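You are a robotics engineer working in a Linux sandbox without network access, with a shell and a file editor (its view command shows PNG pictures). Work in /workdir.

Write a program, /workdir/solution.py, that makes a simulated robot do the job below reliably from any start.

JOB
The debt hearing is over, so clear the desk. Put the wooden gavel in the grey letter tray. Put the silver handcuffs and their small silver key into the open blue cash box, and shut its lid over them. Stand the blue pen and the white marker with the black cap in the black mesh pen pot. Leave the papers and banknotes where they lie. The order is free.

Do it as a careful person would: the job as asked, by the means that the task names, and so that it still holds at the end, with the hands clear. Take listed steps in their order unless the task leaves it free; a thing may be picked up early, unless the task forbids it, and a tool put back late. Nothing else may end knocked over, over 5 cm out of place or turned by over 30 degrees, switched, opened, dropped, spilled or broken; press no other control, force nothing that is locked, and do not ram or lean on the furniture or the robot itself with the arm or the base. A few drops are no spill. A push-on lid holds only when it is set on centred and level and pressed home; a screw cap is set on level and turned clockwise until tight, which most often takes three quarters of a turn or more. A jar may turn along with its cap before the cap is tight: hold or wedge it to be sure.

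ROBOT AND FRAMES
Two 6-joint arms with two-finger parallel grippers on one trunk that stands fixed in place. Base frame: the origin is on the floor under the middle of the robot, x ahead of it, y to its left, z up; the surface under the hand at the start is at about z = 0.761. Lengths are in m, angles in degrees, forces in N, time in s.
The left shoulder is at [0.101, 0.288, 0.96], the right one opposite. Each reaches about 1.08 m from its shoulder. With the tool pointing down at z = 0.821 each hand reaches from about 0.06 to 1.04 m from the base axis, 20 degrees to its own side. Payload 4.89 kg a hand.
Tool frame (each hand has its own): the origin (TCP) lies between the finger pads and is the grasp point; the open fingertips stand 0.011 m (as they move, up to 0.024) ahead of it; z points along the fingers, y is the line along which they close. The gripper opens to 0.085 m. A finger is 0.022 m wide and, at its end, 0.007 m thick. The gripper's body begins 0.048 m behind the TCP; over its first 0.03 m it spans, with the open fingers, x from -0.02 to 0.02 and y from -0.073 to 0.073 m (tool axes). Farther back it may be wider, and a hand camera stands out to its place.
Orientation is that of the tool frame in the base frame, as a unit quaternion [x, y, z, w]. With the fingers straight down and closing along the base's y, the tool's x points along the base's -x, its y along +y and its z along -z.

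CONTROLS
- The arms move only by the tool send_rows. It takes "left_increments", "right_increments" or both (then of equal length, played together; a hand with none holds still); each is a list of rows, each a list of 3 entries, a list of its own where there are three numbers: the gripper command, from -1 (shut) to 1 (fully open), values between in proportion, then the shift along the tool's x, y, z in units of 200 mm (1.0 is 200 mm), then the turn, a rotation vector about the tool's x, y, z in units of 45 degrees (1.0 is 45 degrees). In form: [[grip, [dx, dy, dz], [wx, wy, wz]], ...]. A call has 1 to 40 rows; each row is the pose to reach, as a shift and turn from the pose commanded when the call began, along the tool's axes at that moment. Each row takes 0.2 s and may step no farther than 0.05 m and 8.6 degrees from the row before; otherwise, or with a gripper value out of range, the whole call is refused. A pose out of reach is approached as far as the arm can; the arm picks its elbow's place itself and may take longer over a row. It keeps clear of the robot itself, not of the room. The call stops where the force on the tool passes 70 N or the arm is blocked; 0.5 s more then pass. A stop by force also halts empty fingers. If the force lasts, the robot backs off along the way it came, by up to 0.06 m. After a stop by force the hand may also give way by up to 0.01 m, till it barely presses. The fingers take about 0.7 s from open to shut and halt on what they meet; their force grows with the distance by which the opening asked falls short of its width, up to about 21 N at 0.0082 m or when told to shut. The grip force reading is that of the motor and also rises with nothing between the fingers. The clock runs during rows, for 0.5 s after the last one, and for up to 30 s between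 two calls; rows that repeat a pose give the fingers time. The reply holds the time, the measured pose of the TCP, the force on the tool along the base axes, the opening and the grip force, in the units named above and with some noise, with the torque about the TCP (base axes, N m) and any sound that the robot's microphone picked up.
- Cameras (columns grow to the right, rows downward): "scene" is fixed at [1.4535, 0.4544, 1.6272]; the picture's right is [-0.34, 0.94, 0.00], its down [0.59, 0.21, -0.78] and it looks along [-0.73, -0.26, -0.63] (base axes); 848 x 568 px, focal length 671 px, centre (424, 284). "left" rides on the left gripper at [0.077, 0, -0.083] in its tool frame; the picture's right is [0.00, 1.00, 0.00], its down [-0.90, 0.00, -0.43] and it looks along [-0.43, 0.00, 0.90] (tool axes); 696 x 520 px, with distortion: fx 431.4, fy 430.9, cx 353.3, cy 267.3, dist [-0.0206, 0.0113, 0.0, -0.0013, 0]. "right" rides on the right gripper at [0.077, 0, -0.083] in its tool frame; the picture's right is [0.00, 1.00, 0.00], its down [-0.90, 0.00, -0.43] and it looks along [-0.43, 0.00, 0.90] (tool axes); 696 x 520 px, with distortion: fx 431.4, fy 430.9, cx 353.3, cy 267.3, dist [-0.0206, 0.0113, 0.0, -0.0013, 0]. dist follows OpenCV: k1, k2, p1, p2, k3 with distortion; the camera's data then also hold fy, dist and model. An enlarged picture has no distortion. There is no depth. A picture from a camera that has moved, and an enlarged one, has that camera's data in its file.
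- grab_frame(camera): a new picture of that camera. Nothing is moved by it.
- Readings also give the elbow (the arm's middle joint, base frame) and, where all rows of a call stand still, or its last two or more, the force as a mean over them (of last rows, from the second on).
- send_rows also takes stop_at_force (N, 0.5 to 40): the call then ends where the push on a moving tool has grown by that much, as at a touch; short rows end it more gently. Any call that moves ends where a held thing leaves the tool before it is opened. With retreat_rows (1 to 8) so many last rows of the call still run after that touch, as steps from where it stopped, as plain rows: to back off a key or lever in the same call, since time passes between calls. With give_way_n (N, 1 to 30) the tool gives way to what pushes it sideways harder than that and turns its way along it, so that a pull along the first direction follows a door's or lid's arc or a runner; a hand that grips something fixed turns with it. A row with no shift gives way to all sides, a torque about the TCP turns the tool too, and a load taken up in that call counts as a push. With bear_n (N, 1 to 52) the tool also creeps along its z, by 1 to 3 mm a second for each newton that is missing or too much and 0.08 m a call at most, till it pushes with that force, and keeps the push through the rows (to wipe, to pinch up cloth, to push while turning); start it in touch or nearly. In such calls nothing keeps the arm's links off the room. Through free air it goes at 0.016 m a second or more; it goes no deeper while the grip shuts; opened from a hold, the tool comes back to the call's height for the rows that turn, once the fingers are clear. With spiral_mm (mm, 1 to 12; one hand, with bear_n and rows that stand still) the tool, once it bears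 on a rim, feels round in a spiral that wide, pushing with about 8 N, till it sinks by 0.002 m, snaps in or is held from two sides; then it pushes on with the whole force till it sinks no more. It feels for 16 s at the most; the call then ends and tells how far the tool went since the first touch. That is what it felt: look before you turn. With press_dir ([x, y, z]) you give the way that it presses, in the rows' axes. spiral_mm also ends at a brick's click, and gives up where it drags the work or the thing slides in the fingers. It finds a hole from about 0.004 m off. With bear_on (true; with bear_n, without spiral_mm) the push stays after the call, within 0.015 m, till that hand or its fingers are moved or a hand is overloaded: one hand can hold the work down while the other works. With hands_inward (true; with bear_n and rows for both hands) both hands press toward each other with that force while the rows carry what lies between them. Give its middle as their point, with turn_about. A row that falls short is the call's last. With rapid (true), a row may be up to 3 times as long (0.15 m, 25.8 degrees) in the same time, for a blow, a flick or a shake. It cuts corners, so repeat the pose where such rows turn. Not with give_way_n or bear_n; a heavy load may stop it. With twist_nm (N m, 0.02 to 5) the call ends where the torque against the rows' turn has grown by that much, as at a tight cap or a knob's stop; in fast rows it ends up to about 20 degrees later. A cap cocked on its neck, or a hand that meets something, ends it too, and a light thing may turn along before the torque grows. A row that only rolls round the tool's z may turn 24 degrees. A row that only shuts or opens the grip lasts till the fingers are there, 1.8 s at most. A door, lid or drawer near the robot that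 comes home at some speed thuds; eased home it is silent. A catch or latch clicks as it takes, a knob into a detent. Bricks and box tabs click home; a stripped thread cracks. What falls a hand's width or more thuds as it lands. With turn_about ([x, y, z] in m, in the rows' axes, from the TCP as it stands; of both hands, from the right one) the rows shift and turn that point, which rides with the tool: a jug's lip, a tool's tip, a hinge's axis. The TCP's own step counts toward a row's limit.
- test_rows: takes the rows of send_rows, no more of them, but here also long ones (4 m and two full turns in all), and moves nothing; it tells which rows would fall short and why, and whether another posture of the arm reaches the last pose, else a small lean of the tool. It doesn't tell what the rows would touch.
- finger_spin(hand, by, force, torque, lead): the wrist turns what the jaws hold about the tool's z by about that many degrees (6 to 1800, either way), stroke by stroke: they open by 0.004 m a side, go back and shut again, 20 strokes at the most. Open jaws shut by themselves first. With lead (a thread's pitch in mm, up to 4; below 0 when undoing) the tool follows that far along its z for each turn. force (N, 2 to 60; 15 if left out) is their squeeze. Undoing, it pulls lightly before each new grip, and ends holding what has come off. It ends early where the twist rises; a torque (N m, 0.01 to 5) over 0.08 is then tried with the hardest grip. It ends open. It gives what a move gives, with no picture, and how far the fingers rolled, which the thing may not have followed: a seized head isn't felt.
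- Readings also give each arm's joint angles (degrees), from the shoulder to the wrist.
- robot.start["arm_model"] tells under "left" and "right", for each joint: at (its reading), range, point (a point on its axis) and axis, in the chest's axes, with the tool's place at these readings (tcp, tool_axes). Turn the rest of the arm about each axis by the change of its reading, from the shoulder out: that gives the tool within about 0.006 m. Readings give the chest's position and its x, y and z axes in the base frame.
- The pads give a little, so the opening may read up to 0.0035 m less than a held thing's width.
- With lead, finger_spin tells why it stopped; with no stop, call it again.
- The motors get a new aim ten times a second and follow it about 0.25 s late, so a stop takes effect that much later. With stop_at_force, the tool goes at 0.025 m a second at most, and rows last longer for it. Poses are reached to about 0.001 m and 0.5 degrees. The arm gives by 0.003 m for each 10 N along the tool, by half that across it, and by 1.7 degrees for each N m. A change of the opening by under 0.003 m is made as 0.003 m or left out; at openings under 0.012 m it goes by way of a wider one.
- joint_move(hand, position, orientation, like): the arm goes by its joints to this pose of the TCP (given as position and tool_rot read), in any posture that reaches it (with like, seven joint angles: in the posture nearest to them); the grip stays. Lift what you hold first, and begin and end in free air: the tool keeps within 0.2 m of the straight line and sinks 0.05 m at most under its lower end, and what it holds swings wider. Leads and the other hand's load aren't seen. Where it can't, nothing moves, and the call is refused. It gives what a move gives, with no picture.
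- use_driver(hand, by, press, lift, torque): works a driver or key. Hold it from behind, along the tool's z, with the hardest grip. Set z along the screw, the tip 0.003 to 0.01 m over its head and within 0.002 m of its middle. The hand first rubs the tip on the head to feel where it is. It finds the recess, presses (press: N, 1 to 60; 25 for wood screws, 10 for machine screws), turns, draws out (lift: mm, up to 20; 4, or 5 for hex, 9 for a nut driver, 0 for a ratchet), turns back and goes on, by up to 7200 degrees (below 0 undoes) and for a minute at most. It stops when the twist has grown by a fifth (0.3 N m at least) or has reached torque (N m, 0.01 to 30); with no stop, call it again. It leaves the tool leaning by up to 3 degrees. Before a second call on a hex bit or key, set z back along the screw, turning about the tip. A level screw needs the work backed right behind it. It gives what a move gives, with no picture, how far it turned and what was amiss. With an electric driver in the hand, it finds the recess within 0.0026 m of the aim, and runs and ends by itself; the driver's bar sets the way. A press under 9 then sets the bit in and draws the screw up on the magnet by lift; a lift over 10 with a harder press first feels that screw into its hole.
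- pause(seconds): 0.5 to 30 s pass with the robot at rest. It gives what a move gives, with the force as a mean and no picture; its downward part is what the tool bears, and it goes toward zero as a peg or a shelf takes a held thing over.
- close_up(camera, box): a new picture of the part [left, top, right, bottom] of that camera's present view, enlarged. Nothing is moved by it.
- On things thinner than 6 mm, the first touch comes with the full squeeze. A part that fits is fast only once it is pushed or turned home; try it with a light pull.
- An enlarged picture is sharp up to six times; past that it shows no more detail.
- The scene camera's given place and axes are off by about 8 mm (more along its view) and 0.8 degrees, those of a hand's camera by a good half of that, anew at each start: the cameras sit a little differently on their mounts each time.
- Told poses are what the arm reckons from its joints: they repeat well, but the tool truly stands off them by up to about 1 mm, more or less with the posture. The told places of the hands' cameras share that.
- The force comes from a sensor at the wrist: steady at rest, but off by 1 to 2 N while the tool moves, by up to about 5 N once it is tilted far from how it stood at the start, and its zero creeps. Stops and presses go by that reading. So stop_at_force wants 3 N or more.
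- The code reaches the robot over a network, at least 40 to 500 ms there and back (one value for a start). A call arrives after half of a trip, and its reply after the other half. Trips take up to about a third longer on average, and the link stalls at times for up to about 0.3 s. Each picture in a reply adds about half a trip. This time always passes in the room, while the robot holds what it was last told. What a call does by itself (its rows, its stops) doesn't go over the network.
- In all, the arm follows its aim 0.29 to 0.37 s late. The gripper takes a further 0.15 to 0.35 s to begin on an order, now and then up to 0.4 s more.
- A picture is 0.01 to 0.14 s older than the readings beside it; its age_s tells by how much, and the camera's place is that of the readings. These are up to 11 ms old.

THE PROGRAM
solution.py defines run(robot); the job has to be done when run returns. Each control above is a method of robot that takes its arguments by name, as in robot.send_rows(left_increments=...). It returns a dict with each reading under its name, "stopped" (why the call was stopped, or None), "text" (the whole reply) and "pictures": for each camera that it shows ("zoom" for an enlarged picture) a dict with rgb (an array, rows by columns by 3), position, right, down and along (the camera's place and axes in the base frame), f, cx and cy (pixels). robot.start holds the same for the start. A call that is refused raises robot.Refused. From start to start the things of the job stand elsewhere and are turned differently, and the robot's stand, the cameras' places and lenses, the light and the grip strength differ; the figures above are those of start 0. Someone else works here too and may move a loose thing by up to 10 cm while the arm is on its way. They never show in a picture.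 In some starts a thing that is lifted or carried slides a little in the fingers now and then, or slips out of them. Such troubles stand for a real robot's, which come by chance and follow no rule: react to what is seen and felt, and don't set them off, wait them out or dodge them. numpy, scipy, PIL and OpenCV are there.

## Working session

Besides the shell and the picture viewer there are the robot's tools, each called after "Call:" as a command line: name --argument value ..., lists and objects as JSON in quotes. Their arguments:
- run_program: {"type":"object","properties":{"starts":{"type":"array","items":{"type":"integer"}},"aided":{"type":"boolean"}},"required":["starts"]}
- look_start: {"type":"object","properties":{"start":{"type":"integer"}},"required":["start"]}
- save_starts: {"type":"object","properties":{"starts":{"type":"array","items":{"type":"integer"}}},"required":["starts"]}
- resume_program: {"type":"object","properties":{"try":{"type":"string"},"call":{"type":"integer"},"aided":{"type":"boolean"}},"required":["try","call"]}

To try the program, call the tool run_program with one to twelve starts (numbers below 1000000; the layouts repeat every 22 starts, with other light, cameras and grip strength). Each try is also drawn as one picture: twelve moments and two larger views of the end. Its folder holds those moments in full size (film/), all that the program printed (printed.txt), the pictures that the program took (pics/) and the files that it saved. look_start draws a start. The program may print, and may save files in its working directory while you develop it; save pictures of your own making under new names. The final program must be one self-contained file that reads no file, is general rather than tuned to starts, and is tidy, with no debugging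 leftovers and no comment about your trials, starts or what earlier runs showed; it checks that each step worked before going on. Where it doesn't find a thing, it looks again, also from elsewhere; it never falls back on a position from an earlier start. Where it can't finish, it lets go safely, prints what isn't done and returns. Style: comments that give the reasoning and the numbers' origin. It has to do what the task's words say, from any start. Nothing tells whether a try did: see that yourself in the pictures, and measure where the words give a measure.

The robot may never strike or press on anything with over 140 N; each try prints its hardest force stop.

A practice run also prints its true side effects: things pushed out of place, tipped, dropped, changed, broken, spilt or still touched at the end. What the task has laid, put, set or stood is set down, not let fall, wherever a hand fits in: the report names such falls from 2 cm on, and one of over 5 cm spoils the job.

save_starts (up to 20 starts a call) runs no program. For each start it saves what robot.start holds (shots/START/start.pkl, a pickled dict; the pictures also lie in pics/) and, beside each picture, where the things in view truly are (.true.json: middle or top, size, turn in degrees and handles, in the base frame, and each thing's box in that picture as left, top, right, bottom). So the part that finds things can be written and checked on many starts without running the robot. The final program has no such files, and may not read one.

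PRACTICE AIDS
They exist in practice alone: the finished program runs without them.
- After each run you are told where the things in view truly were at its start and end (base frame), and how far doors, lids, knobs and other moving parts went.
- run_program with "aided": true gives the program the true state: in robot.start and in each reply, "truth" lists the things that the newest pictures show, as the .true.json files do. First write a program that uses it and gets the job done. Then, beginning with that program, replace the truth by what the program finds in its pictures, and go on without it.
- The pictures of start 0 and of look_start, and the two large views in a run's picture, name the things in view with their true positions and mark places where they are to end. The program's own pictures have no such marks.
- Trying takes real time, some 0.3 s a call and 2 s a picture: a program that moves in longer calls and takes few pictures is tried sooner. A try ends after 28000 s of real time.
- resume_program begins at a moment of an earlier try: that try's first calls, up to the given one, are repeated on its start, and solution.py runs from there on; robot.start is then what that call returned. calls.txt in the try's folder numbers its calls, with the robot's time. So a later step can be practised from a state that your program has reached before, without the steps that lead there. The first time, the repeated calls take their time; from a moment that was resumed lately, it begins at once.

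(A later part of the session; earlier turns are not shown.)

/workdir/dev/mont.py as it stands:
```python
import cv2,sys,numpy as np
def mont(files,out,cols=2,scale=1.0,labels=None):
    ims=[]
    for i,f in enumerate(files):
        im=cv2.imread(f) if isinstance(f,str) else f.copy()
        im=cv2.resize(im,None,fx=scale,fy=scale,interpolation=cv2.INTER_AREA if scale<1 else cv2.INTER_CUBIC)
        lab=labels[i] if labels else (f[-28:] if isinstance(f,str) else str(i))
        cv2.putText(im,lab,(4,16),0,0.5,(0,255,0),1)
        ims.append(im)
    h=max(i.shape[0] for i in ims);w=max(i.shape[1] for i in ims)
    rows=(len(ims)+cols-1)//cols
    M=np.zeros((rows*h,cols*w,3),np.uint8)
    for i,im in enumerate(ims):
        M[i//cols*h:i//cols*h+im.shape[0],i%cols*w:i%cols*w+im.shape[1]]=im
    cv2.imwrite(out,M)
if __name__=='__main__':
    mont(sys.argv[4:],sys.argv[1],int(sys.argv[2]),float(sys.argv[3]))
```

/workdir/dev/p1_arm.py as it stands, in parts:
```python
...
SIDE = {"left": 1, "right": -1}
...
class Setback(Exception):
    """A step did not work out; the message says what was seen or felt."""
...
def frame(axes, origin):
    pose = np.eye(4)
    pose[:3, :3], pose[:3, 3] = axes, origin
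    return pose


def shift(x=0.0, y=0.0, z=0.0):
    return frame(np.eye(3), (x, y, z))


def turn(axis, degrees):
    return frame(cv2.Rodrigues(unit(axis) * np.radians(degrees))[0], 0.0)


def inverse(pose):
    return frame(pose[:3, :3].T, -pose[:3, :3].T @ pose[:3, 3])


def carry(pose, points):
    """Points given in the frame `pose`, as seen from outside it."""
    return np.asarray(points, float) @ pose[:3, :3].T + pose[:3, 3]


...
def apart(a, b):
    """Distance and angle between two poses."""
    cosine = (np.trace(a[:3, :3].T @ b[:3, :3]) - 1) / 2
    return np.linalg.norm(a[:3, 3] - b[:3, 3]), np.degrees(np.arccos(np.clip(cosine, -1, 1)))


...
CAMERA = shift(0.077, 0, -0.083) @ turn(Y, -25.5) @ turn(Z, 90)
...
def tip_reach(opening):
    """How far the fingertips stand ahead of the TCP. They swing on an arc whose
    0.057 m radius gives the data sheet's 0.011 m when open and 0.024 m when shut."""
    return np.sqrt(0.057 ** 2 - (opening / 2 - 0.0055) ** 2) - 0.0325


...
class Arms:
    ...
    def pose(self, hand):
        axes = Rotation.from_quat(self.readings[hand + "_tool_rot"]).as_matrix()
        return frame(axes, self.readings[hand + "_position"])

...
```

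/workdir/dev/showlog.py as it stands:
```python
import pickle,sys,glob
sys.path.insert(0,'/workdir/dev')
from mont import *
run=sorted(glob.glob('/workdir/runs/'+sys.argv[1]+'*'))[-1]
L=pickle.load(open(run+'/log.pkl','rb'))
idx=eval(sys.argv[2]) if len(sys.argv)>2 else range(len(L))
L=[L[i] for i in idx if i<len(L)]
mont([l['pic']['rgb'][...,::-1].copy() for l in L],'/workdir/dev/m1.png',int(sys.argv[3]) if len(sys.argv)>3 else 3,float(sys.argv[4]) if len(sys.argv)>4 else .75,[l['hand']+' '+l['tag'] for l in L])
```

View /workdir/dev/m1.png

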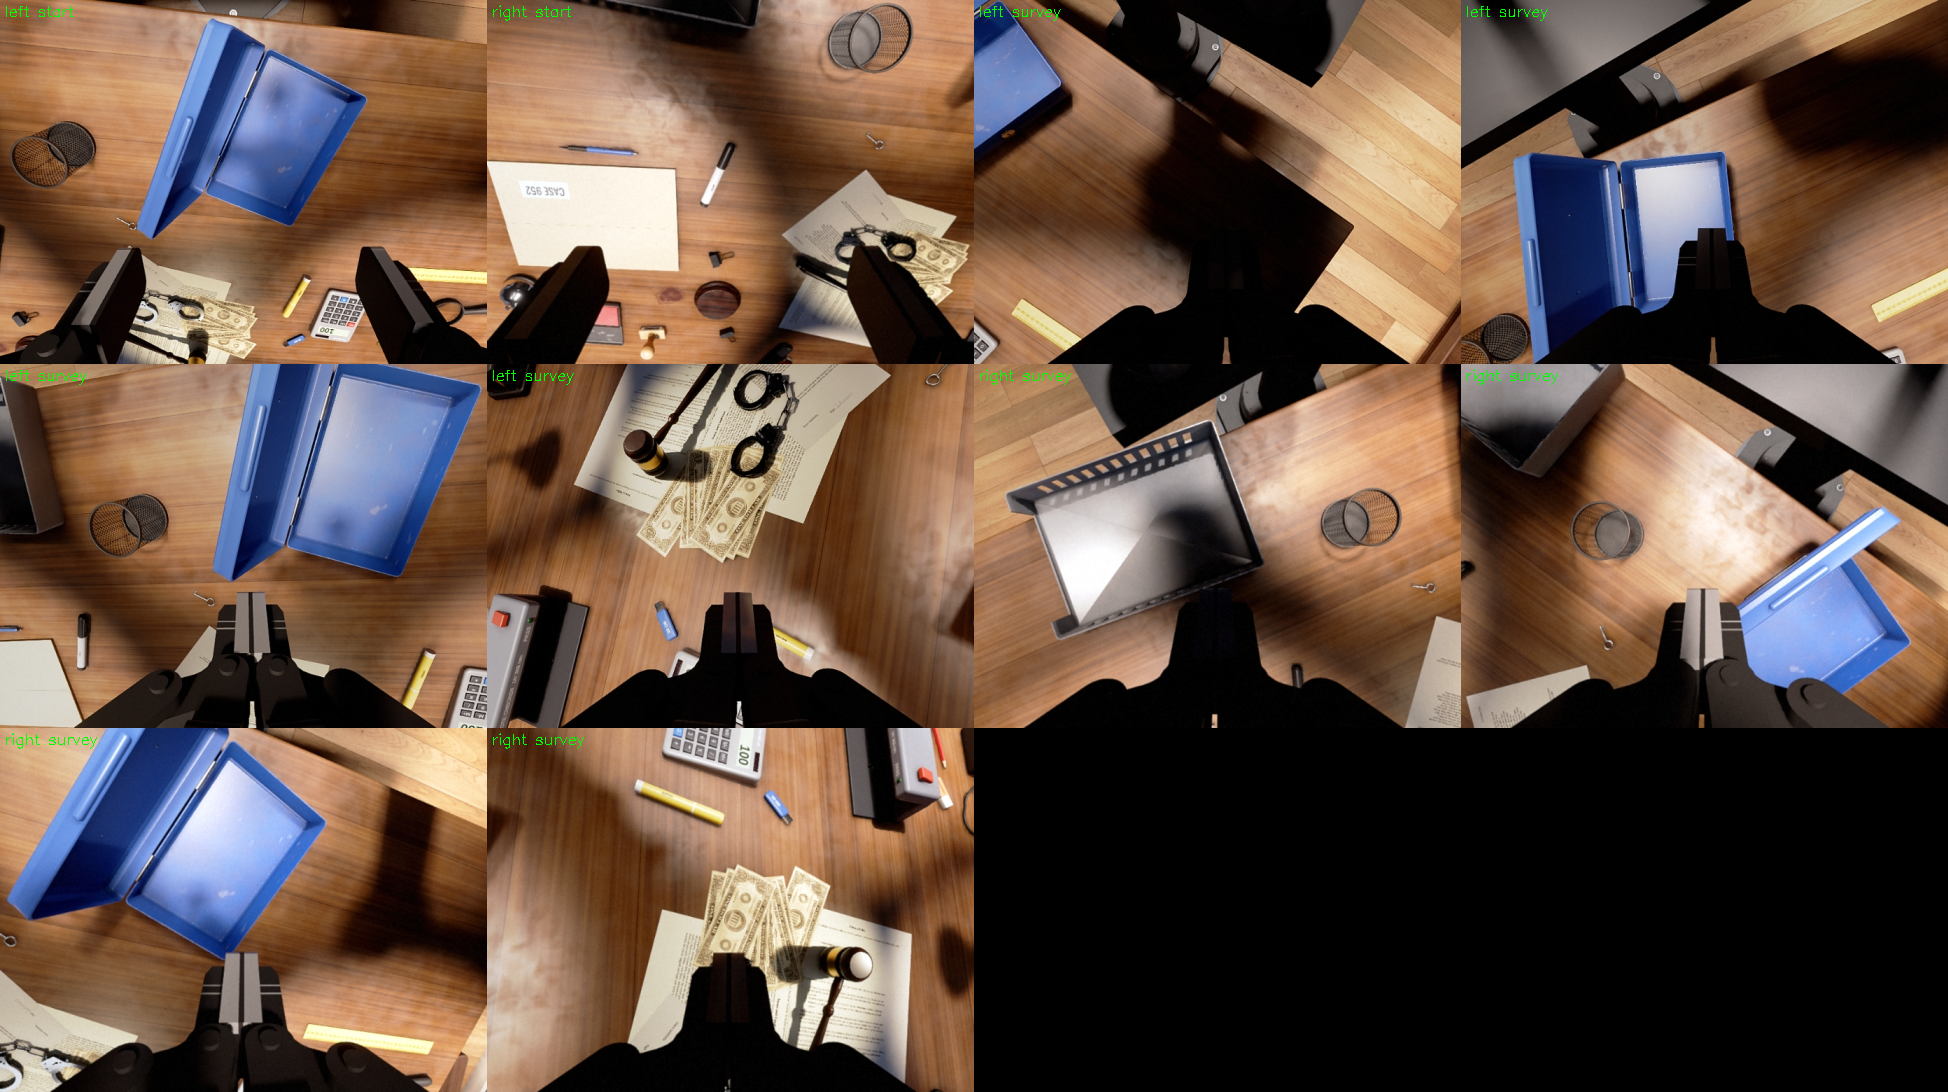

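```bash
cd /workdir
cat > dev/p2a_view.py <<'E'

# ---------------------------------------------------------------------------
# Pictures and the calibration of the hand cameras
# ---------------------------------------------------------------------------

class Grid:
    """A raster over the desk: columns run along x, rows along y."""

    def __init__(self, low, high, step):
        self.low, self.step = np.asarray(low[:2], float), step
        columns, rows = np.ceil((np.asarray(high[:2]) - self.low) / step).astype(int) + 1
        self.shape = (int(rows), int(columns))

    def place(self, column, row):
        return self.low + self.step * np.stack([column, row], -1)


class View:
    """A picture from a hand's camera, with what is needed to measure in it."""

    def __init__(self, hand, picture, opening, mounts):
        self.hand, self.mounts, self.rgb = hand, mounts, picture["rgb"]
        axes = np.column_stack([picture[axis] for axis in ("right", "down", "along")])
        self.told = frame(axes, picture["position"])
        self.focal = np.array([picture["f"], picture.get("fy", picture["f"])])
        self.centre = np.array([picture["cx"], picture["cy"]])
        self.lens = np.array([[self.focal[0], 0, self.centre[0]],
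                              [0, self.focal[1], self.centre[1]], [0, 0, 1]])
        if "dist" in picture:
            maps = cv2.initUndistortRectifyMap(self.lens, np.asarray(picture["dist"], float), None,
                                               self.lens, self.rgb.shape[1::-1], cv2.CV_32FC1)
            self.rgb = cv2.remap(self.rgb, *maps, cv2.INTER_CUBIC, borderMode=cv2.BORDER_REPLICATE)
        self.clear = self.without_fingers(opening)

    @property
    def pose(self):
        return self.told @ self.mounts[self.hand]

    def without_fingers(self, opening):
        """1 where the picture shows the room, 0 where it shows the hand itself."""
        clear = np.ones(self.rgb.shape[:2], np.uint8)
        half, tip = opening / 2, tip_reach(opening)
        # Cross-sections of a finger from tip to knuckle: half width, inner y, outer y, z.
        cuts = [(0.012, half, half + 0.008, tip), (0.013, half, half + 0.016, tip - 0.02),
                (0.016, half, half + 0.02, tip - 0.04), (0.021, half - 0.002, half + 0.036, tip - 0.047),
                (0.021, 0.0, half / 2 + 0.055, -0.065)]
        into_camera = inverse(CAMERA @ self.mounts[self.hand])
        for side, pair in itertools.product((-1, 1), zip(cuts, cuts[1:])):
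            corners = [(x, side * y, z) for wide, inner, outer, z in pair
                       for x in (-wide, wide) for y in (inner, outer)]
            local = carry(into_camera, corners)
            pixels = local[:, :2] / local[:, 2:] * self.focal + self.centre
            cv2.fillConvexPoly(clear, cv2.convexHull(pixels.astype(np.int32)), 0)
        # Until the mount is calibrated the fingers may be 5 mm, some 20 pixels, elsewhere.
        rim = 41 if np.array_equal(self.mounts[self.hand], np.eye(4)) else 11
        return cv2.erode(clear, np.ones((rim, rim), np.uint8))

    def project(self, points):
        local = carry(inverse(self.pose), points)
        return local[..., :2] / np.maximum(local[..., 2:], 1e-3) * self.focal + self.centre

    def sample(self, image, points):
        """The image's values where the points appear; 0 outside the picture."""
        pixels = self.project(points).astype(np.float32)
        flat = pixels.reshape(-1, pixels.shape[-2], 2)
        values = cv2.remap(image, flat, None, cv2.INTER_LINEAR)
        return values.reshape(pixels.shape[:-1] + image.shape[2:])

    def pixel_size(self, point):
        return np.linalg.norm(point - self.pose[:3, 3]) / self.focal[0]

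    def flatten(self, grid, height):
        """The picture laid onto the level plane at this height, as if seen from straight
        above, and for each cell the side of a picture pixel there (inf where unseen)."""
        plane = np.array([[grid.step, 0, grid.low[0]], [0, grid.step, grid.low[1]],
                          [0, 0, height], [0, 0, 1]])
        warp = self.lens @ (inverse(self.pose) @ plane)[:3]
        drop = self.pose[2, 3] - height
        shrink = grid.step * self.focal[0] / max(drop, 0.05)
        source = self.rgb.astype(np.float32)
        if shrink > 1.3:  # else the wood's grain would alias into false edges
            source = cv2.GaussianBlur(source, (0, 0), 0.35 * shrink)
        size, mode = grid.shape[::-1], cv2.INTER_LINEAR | cv2.WARP_INVERSE_MAP
        rgb = cv2.warpPerspective(source, warp, size, flags=mode, borderMode=cv2.BORDER_REPLICATE)
        seen = cv2.warpPerspective(self.clear, warp, size, flags=mode)
        rows, columns = np.ogrid[:grid.shape[0], :grid.shape[1]]
        depth = (warp[2, 0] * columns + warp[2, 1] * rows + warp[2, 2]).astype(np.float32)
        seen = (cv2.erode(seen, np.ones((3, 3), np.uint8)) > 0) & (depth > 0.03) & (depth < 2 * drop)
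        return rgb, np.where(seen, depth / np.float32(self.focal[0]), np.float32(np.inf))


def blur(image, sigma):
    return cv2.GaussianBlur(image, (0, 0), sigma)


def tie_points(views, desk):
    """Patches of the desk's grain and print that two views have in common: the views'
    numbers, where each puts the patch, and a 2 x 2 weight (along the grain a patch
    is placed far less surely than across it)."""
    grid = Grid(DESK_LOW, DESK_HIGH, 0.00125)
    half, reach = 18, 20  # cells; 25 mm covers the cameras' told errors and the desk's height
    textures, usable = [], []
    for view in views:
        rgb, size = view.flatten(grid, desk)
        light = np.log(rgb.mean(2) + 20)
        textures.append(np.clip(blur(light, 0.8) - blur(light, 3), -0.06, 0.06))
        seen = ((size < 0.002) & (blur(rgb.mean(2), 5) > 15)).astype(np.uint8)
        usable.append(cv2.erode(seen, np.ones((2 * half + 9,) * 2, np.uint8)))
    ties, edge = [], half + reach
    for first, second in itertools.combinations(range(len(views)), 2):
        both = (usable[first] & usable[second])[edge:-edge:32, edge:-edge:32]
        for row, column in np.argwhere(both) * 32 + edge:
            patch = textures[first][row - half:row + half + 1, column - half:column + half + 1]
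            area = textures[second][row - edge:row + edge + 1, column - edge:column + edge + 1]
            match = cv2.matchTemplate(area, patch, cv2.TM_CCOEFF_NORMED)
            _, best, _, (u, v) = cv2.minMaxLoc(match[1:-1, 1:-1])
            top = match[v:v + 3, u:u + 3]
            twist = (top[0, 2] + top[2, 0] - top[0, 0] - top[2, 2]) / 4
            sharpness = np.array([[2 * best - top[1, 0] - top[1, 2], twist],
                                  [twist, 2 * best - top[0, 1] - top[2, 1]]])
            if best < 0.6 or np.linalg.eigvalsh(sharpness)[0] < 0.003:
                continue
            slope = np.array([top[1, 2] - top[1, 0], top[2, 1] - top[0, 1]]) / 2
            offset = np.array([u, v]) + 1 - reach + np.linalg.solve(sharpness, slope)
            place = grid.place(column, row)
            ties.append((first, second, place, place + offset * grid.step,
                         np.linalg.cholesky(sharpness).T))
    return ties


def calibrate(views, mounts, desk):
    """Find how each camera really sits on its hand, and the desk's height, by making all
    views agree on where the desk's patches lie. Sets `mounts` and gives the height."""
    ties = tie_points(views, desk)
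    if len(ties) < 60:
        raise Setback("too little of the desk was seen to calibrate the cameras")
    first, second, here, there, weights = map(np.array, zip(*ties))
    told = np.array([view.told for view in views])
    hand_of = np.array([list(SIDE).index(view.hand) for view in views])
    rays = [np.array([carry(inverse(views[i].pose), [*place, desk]) for i, place in zip(which, places)])
            for which, places in ((first, here), (second, there))]

    def unpack(values):
        # The unknowns are in units of their told spread: 4 mm, 0.5 degrees, 2 cm.
        return ([frame(cv2.Rodrigues(np.radians(0.5 * part[3:]))[0], 0.004 * part[:3])
                 for part in (values[:6], values[6:12])], desk + 0.02 * values[12])

    def misfits(values):
        corrections, height = unpack(values)
        poses = told @ np.array(corrections)[hand_of]
        spots = []
        for which, ray in zip((first, second), rays):
            way, eye = np.einsum("nij,nj->ni", poses[which, :3, :3], ray), poses[which, :3, 3]
            spots.append((eye + way * (height - eye[:, 2:]) / way[:, 2:])[:, :2])
        return np.einsum("nij,nj->ni", weights, spots[0] - spots[1]) * 1000

    # Patches on things that stand above the desk do not fit; they are weighed out step by step.
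    values, trust = np.zeros(13), np.ones((len(ties), 1))
    for scale in (4, 2, 1, 0.5, 0.25, 0.15, 0.1, 0.1):
        trust = 1 / (1 + (misfits(values) ** 2).sum(1, keepdims=True) / scale ** 2) / scale
        values = optimize.least_squares(lambda v: np.r_[(misfits(v) * trust).ravel(), v], values).x
    corrections, height = unpack(values)
    mounts.update(zip(SIDE, corrections))
    return height

E
cat > dev/lib.py <<'E'
import sys,glob,pickle,time,os
sys.path.insert(0,'/workdir/dev')
from mont import mont
DESK_LOW,DESK_HIGH=(.17,-.95),(1.2,.85)
for f in ('p1_arm','p2a_view','p2b_find'):
    if os.path.exists(f'/workdir/dev/{f}.py'): exec(compile(open(f'/workdir/dev/{f}.py').read(),f'/workdir/dev/{f}.py','exec'))
def load_old(run):
    L=pickle.load(open(run+'/log.pkl','rb')); mounts={h:np.eye(4) for h in SIDE}
    V=[View(l['hand'],l['pic'],.085 if l['tag']=='start' else 0,mounts) for l in L if l['hand']!='scene']
    return V,mounts,L[-1]['truth'],L
E
cat > dev/t_cal.py <<'E'
from lib import *
for run in sorted(glob.glob('/workdir/runs/006*')):
    V,m,T,L=load_old(run); t=time.time(); n=len(tie_points(V,.76)); z=calibrate(V,m,.76)
    pickle.dump((m,z),open(run+'/cal.pkl','wb'))
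    print(run[-8:],n,'dz %.1f'%((z-T['cash box']['foot_top_z'][0])*1000),[( (m[h][:3,3]*1000).round(1).tolist(),Rotation.from_matrix(m[h][:3,:3]).as_rotvec(degrees=True).round(2).tolist()) for h in m],round(time.time()-t,1))
for v,l in zip(V,L): print(v.hand,((inverse(l['pose']@CAMERA)@v.told)[:3,3]*1000).round(1),apart(l['pose']@CAMERA,v.told)[1].round(2))
V=[View(l['hand'],l['pic'],.085 if l['tag']=='start' else 0,m) for l in L]
mont([(v.rgb[...,::-1]*.8+(1-v.clear[...,None])*np.array([0,50,0])).astype(np.uint8) for v in (V[0],V[1],V[4],V[8])],'/workdir/dev/m1.png',4,.6)
E
cd dev; python3 t_cal.py
```

```text
_start10 808 dz -0.3 [([-0.9, -1.0, 1.2], [0.23, -0.22, 0.02]), ([1.5, -1.1, -5.1], [0.1, 0.08, -0.07])] 1.5
_start13 966 dz -0.4 [([-3.4, 3.3, -2.5], [-0.45, 0.31, -0.15]), ([0.8, -4.0, 0.9], [0.02, -0.32, -0.47])] 1.6
_start14 632 dz 1.3 [([-0.3, -0.5, -1.4], [0.24, -0.02, -0.34]), ([3.1, 6.0, 7.3], [0.17, -0.02, 0.02])] 1.4
_start15 677 dz -0.3 [([-3.1, -1.3, -1.8], [-0.08, 0.17, 0.25]), ([1.6, 3.2, 13.5], [0.33, 0.57, -0.2])] 1.5
_start17 570 dz 1.2 [([-1.8, -4.9, 4.7], [-0.32, -0.07, 0.24]), ([5.8, -0.1, -9.2], [0.19, 0.23, 0.66])] 1.3
_start19 573 dz 2.0 [([3.5, -2.0, 9.2], [0.52, -0.02, -0.12]), ([1.4, 3.1, -4.6], [-0.17, -0.31, 0.08])] 1.3
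_start20 633 dz -0.0 [([-0.1, -2.7, 8.7], [-0.24, 0.47, -0.09]), ([2.4, -2.2, -6.2], [0.07, -0.19, -0.07])] 1.4
_start22 605 dz 0.9 [([-3.3, -0.5, 3.0], [0.25, 0.22, -0.29]), ([1.1, 0.1, -3.9], [0.33, 0.15, -0.08])] 1.3
6_start3 483 dz -0.2 [([-2.0, 0.5, 4.5], [-0.04, 0.2, 0.32]), ([-3.8, -4.9, -3.1], [0.18, 0.27, 0.32])] 1.3
6_start5 625 dz -0.3 [([-1.4, -0.5, -3.3], [-0.3, 0.17, 0.17]), ([-0.7, -1.2, -4.5], [0.69, -0.09, -0.01])] 1.4
6_start8 563 dz 1.8 [([-6.1, 1.2, 5.7], [-0.28, 0.22, -0.2]), ([0.7, -2.2, -1.9], [-0.08, 0.26, 0.36])] 1.4
6_start9 666 dz 0.2 [([-6.4, -1.0, 5.1], [0.07, -0.47, 0.24]), ([-2.2, 5.0, 5.7], [0.24, -0.01, -0.1])] 1.5
left [0.7 0.7 0.3] 0.0
right [ 0.  -0.5 -0.4] 0.34
left [0.4 0.6 0.2] 0.0
left [0.9 0.8 0.5] 0.18
left [0.9 0.7 0.3] 0.0
left [1.1 0.4 0.4] 0.0
right [-0.2 -1.  -0.2] 0.0
right [-0.3 -0.7 -0.1] 0.12
right [ 0.  -0.5 -0.3] 0.0
right [-0.  -0.8 -0.3] 0.39
```

View /workdir/dev/m1.png

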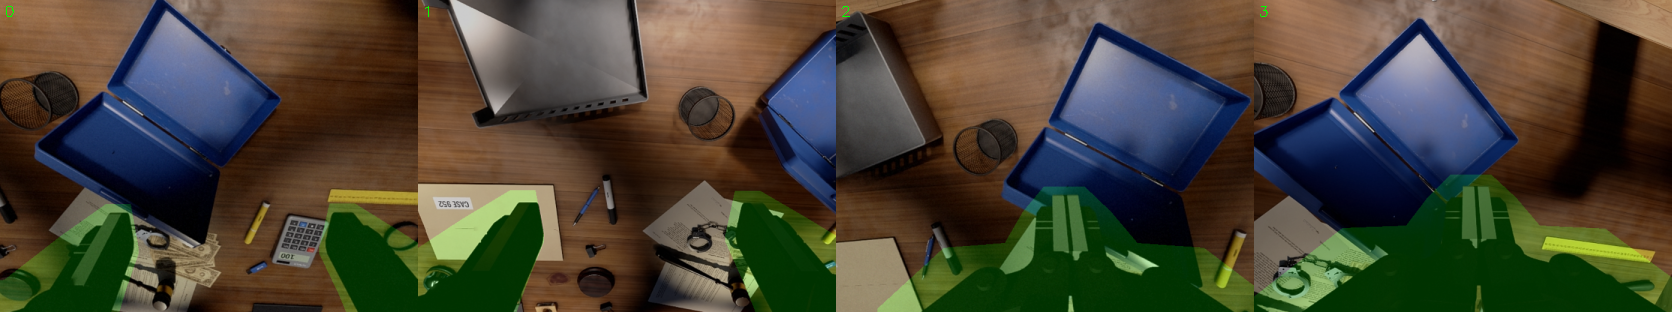

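```bash
cd /workdir/dev; python3 - <<'E'
s=open('p2a_view.py').read()
a=s.index('        cuts = [');b=s.index('        into_camera')
s=s[:a]+'''        cuts = [(0.011, half, half + 0.008, tip), (0.011, half, half + 0.013, tip - 0.018),
                (0.011, half, half + 0.015, tip - 0.04), (0.015, half, half + 0.02, tip - 0.043),
                (0.015, half - 0.002, half + 0.035, tip - 0.05),
                (0.015, half / 2, half / 2 + 0.052, -0.06)]
'''+s[b:]
open('p2a_view.py','w').write(s)
E
cat > t_ortho.py <<'E'
from lib import *
def ortho(v,T,hx,hy,h,step):
    xs=np.arange(-hx,hx,step);ys=np.arange(-hy,hy,step)
    P=np.dstack([*np.meshgrid(xs,ys),np.full((len(ys),len(xs)),h)])
    P=carry(T,P); return v.sample(v.rgb,P).astype(float),v.sample(v.clear,P)
def ticks(im,hx,hy,step,d):
    im=im.astype(np.uint8)[...,::-1].copy()
    for x in np.arange(-int(hx/d),int(hx/d)+1):
        u=int(round((x*d+hx)/step))
        for y in np.arange(-int(hy/d),int(hy/d)+1):
            v=int(round((y*d+hy)/step)); cv2.circle(im,(u,v),1,(0,0,255) if x%5==0 and y%5==0 else (0,255,0),-1)
    return im
if __name__=='__main__':
  D=[]
  for run in sorted(glob.glob('/workdir/runs/006*')):
    V,m,T,L=load_old(run); mm,z=pickle.load(open(run+'/cal.pkl','rb')); m.update(mm); D.append((V,T,z))
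  out=[]
  for name,hx,hy,h,step,d in [('handcuffs',.15,.075,.007,.0004,.01),('pen',.075,.0375,.005,.0002,.01),('marker pen',.075,.0375,.009,.0002,.01),('handcuff key',.0375,.019,.002,.0001,.01),('gavel',.16,.08,.025,.00043,.01),('gavel',.16,.08,.069,.00043,.01),('cash box',.16,.11,.053,.00043,.01),('letter tray',.19,.13,.065,.0005,.01)]:
    S=0;N=0
    for V,T,z in D:
        if name not in T: continue
        t=T[name]; F=shift(*t['centre'][:2],z)@turn(Z,t['yaw']+(90 if 'tray' in name else 0))
        for v in V:
            a,b=ortho(v,F,hx,hy,h,step); w=b/v.pixel_size(F[:3,3])**4; S=S+a*w[...,None];N=N+w
    out.append(ticks(np.clip(S/(N[...,None]+1e-9)*1.2,0,255),hx,hy,step,d))
  mont(out,'m1.png',2,1)
E
python3 t_ortho.py
```

```text
(no output)
```

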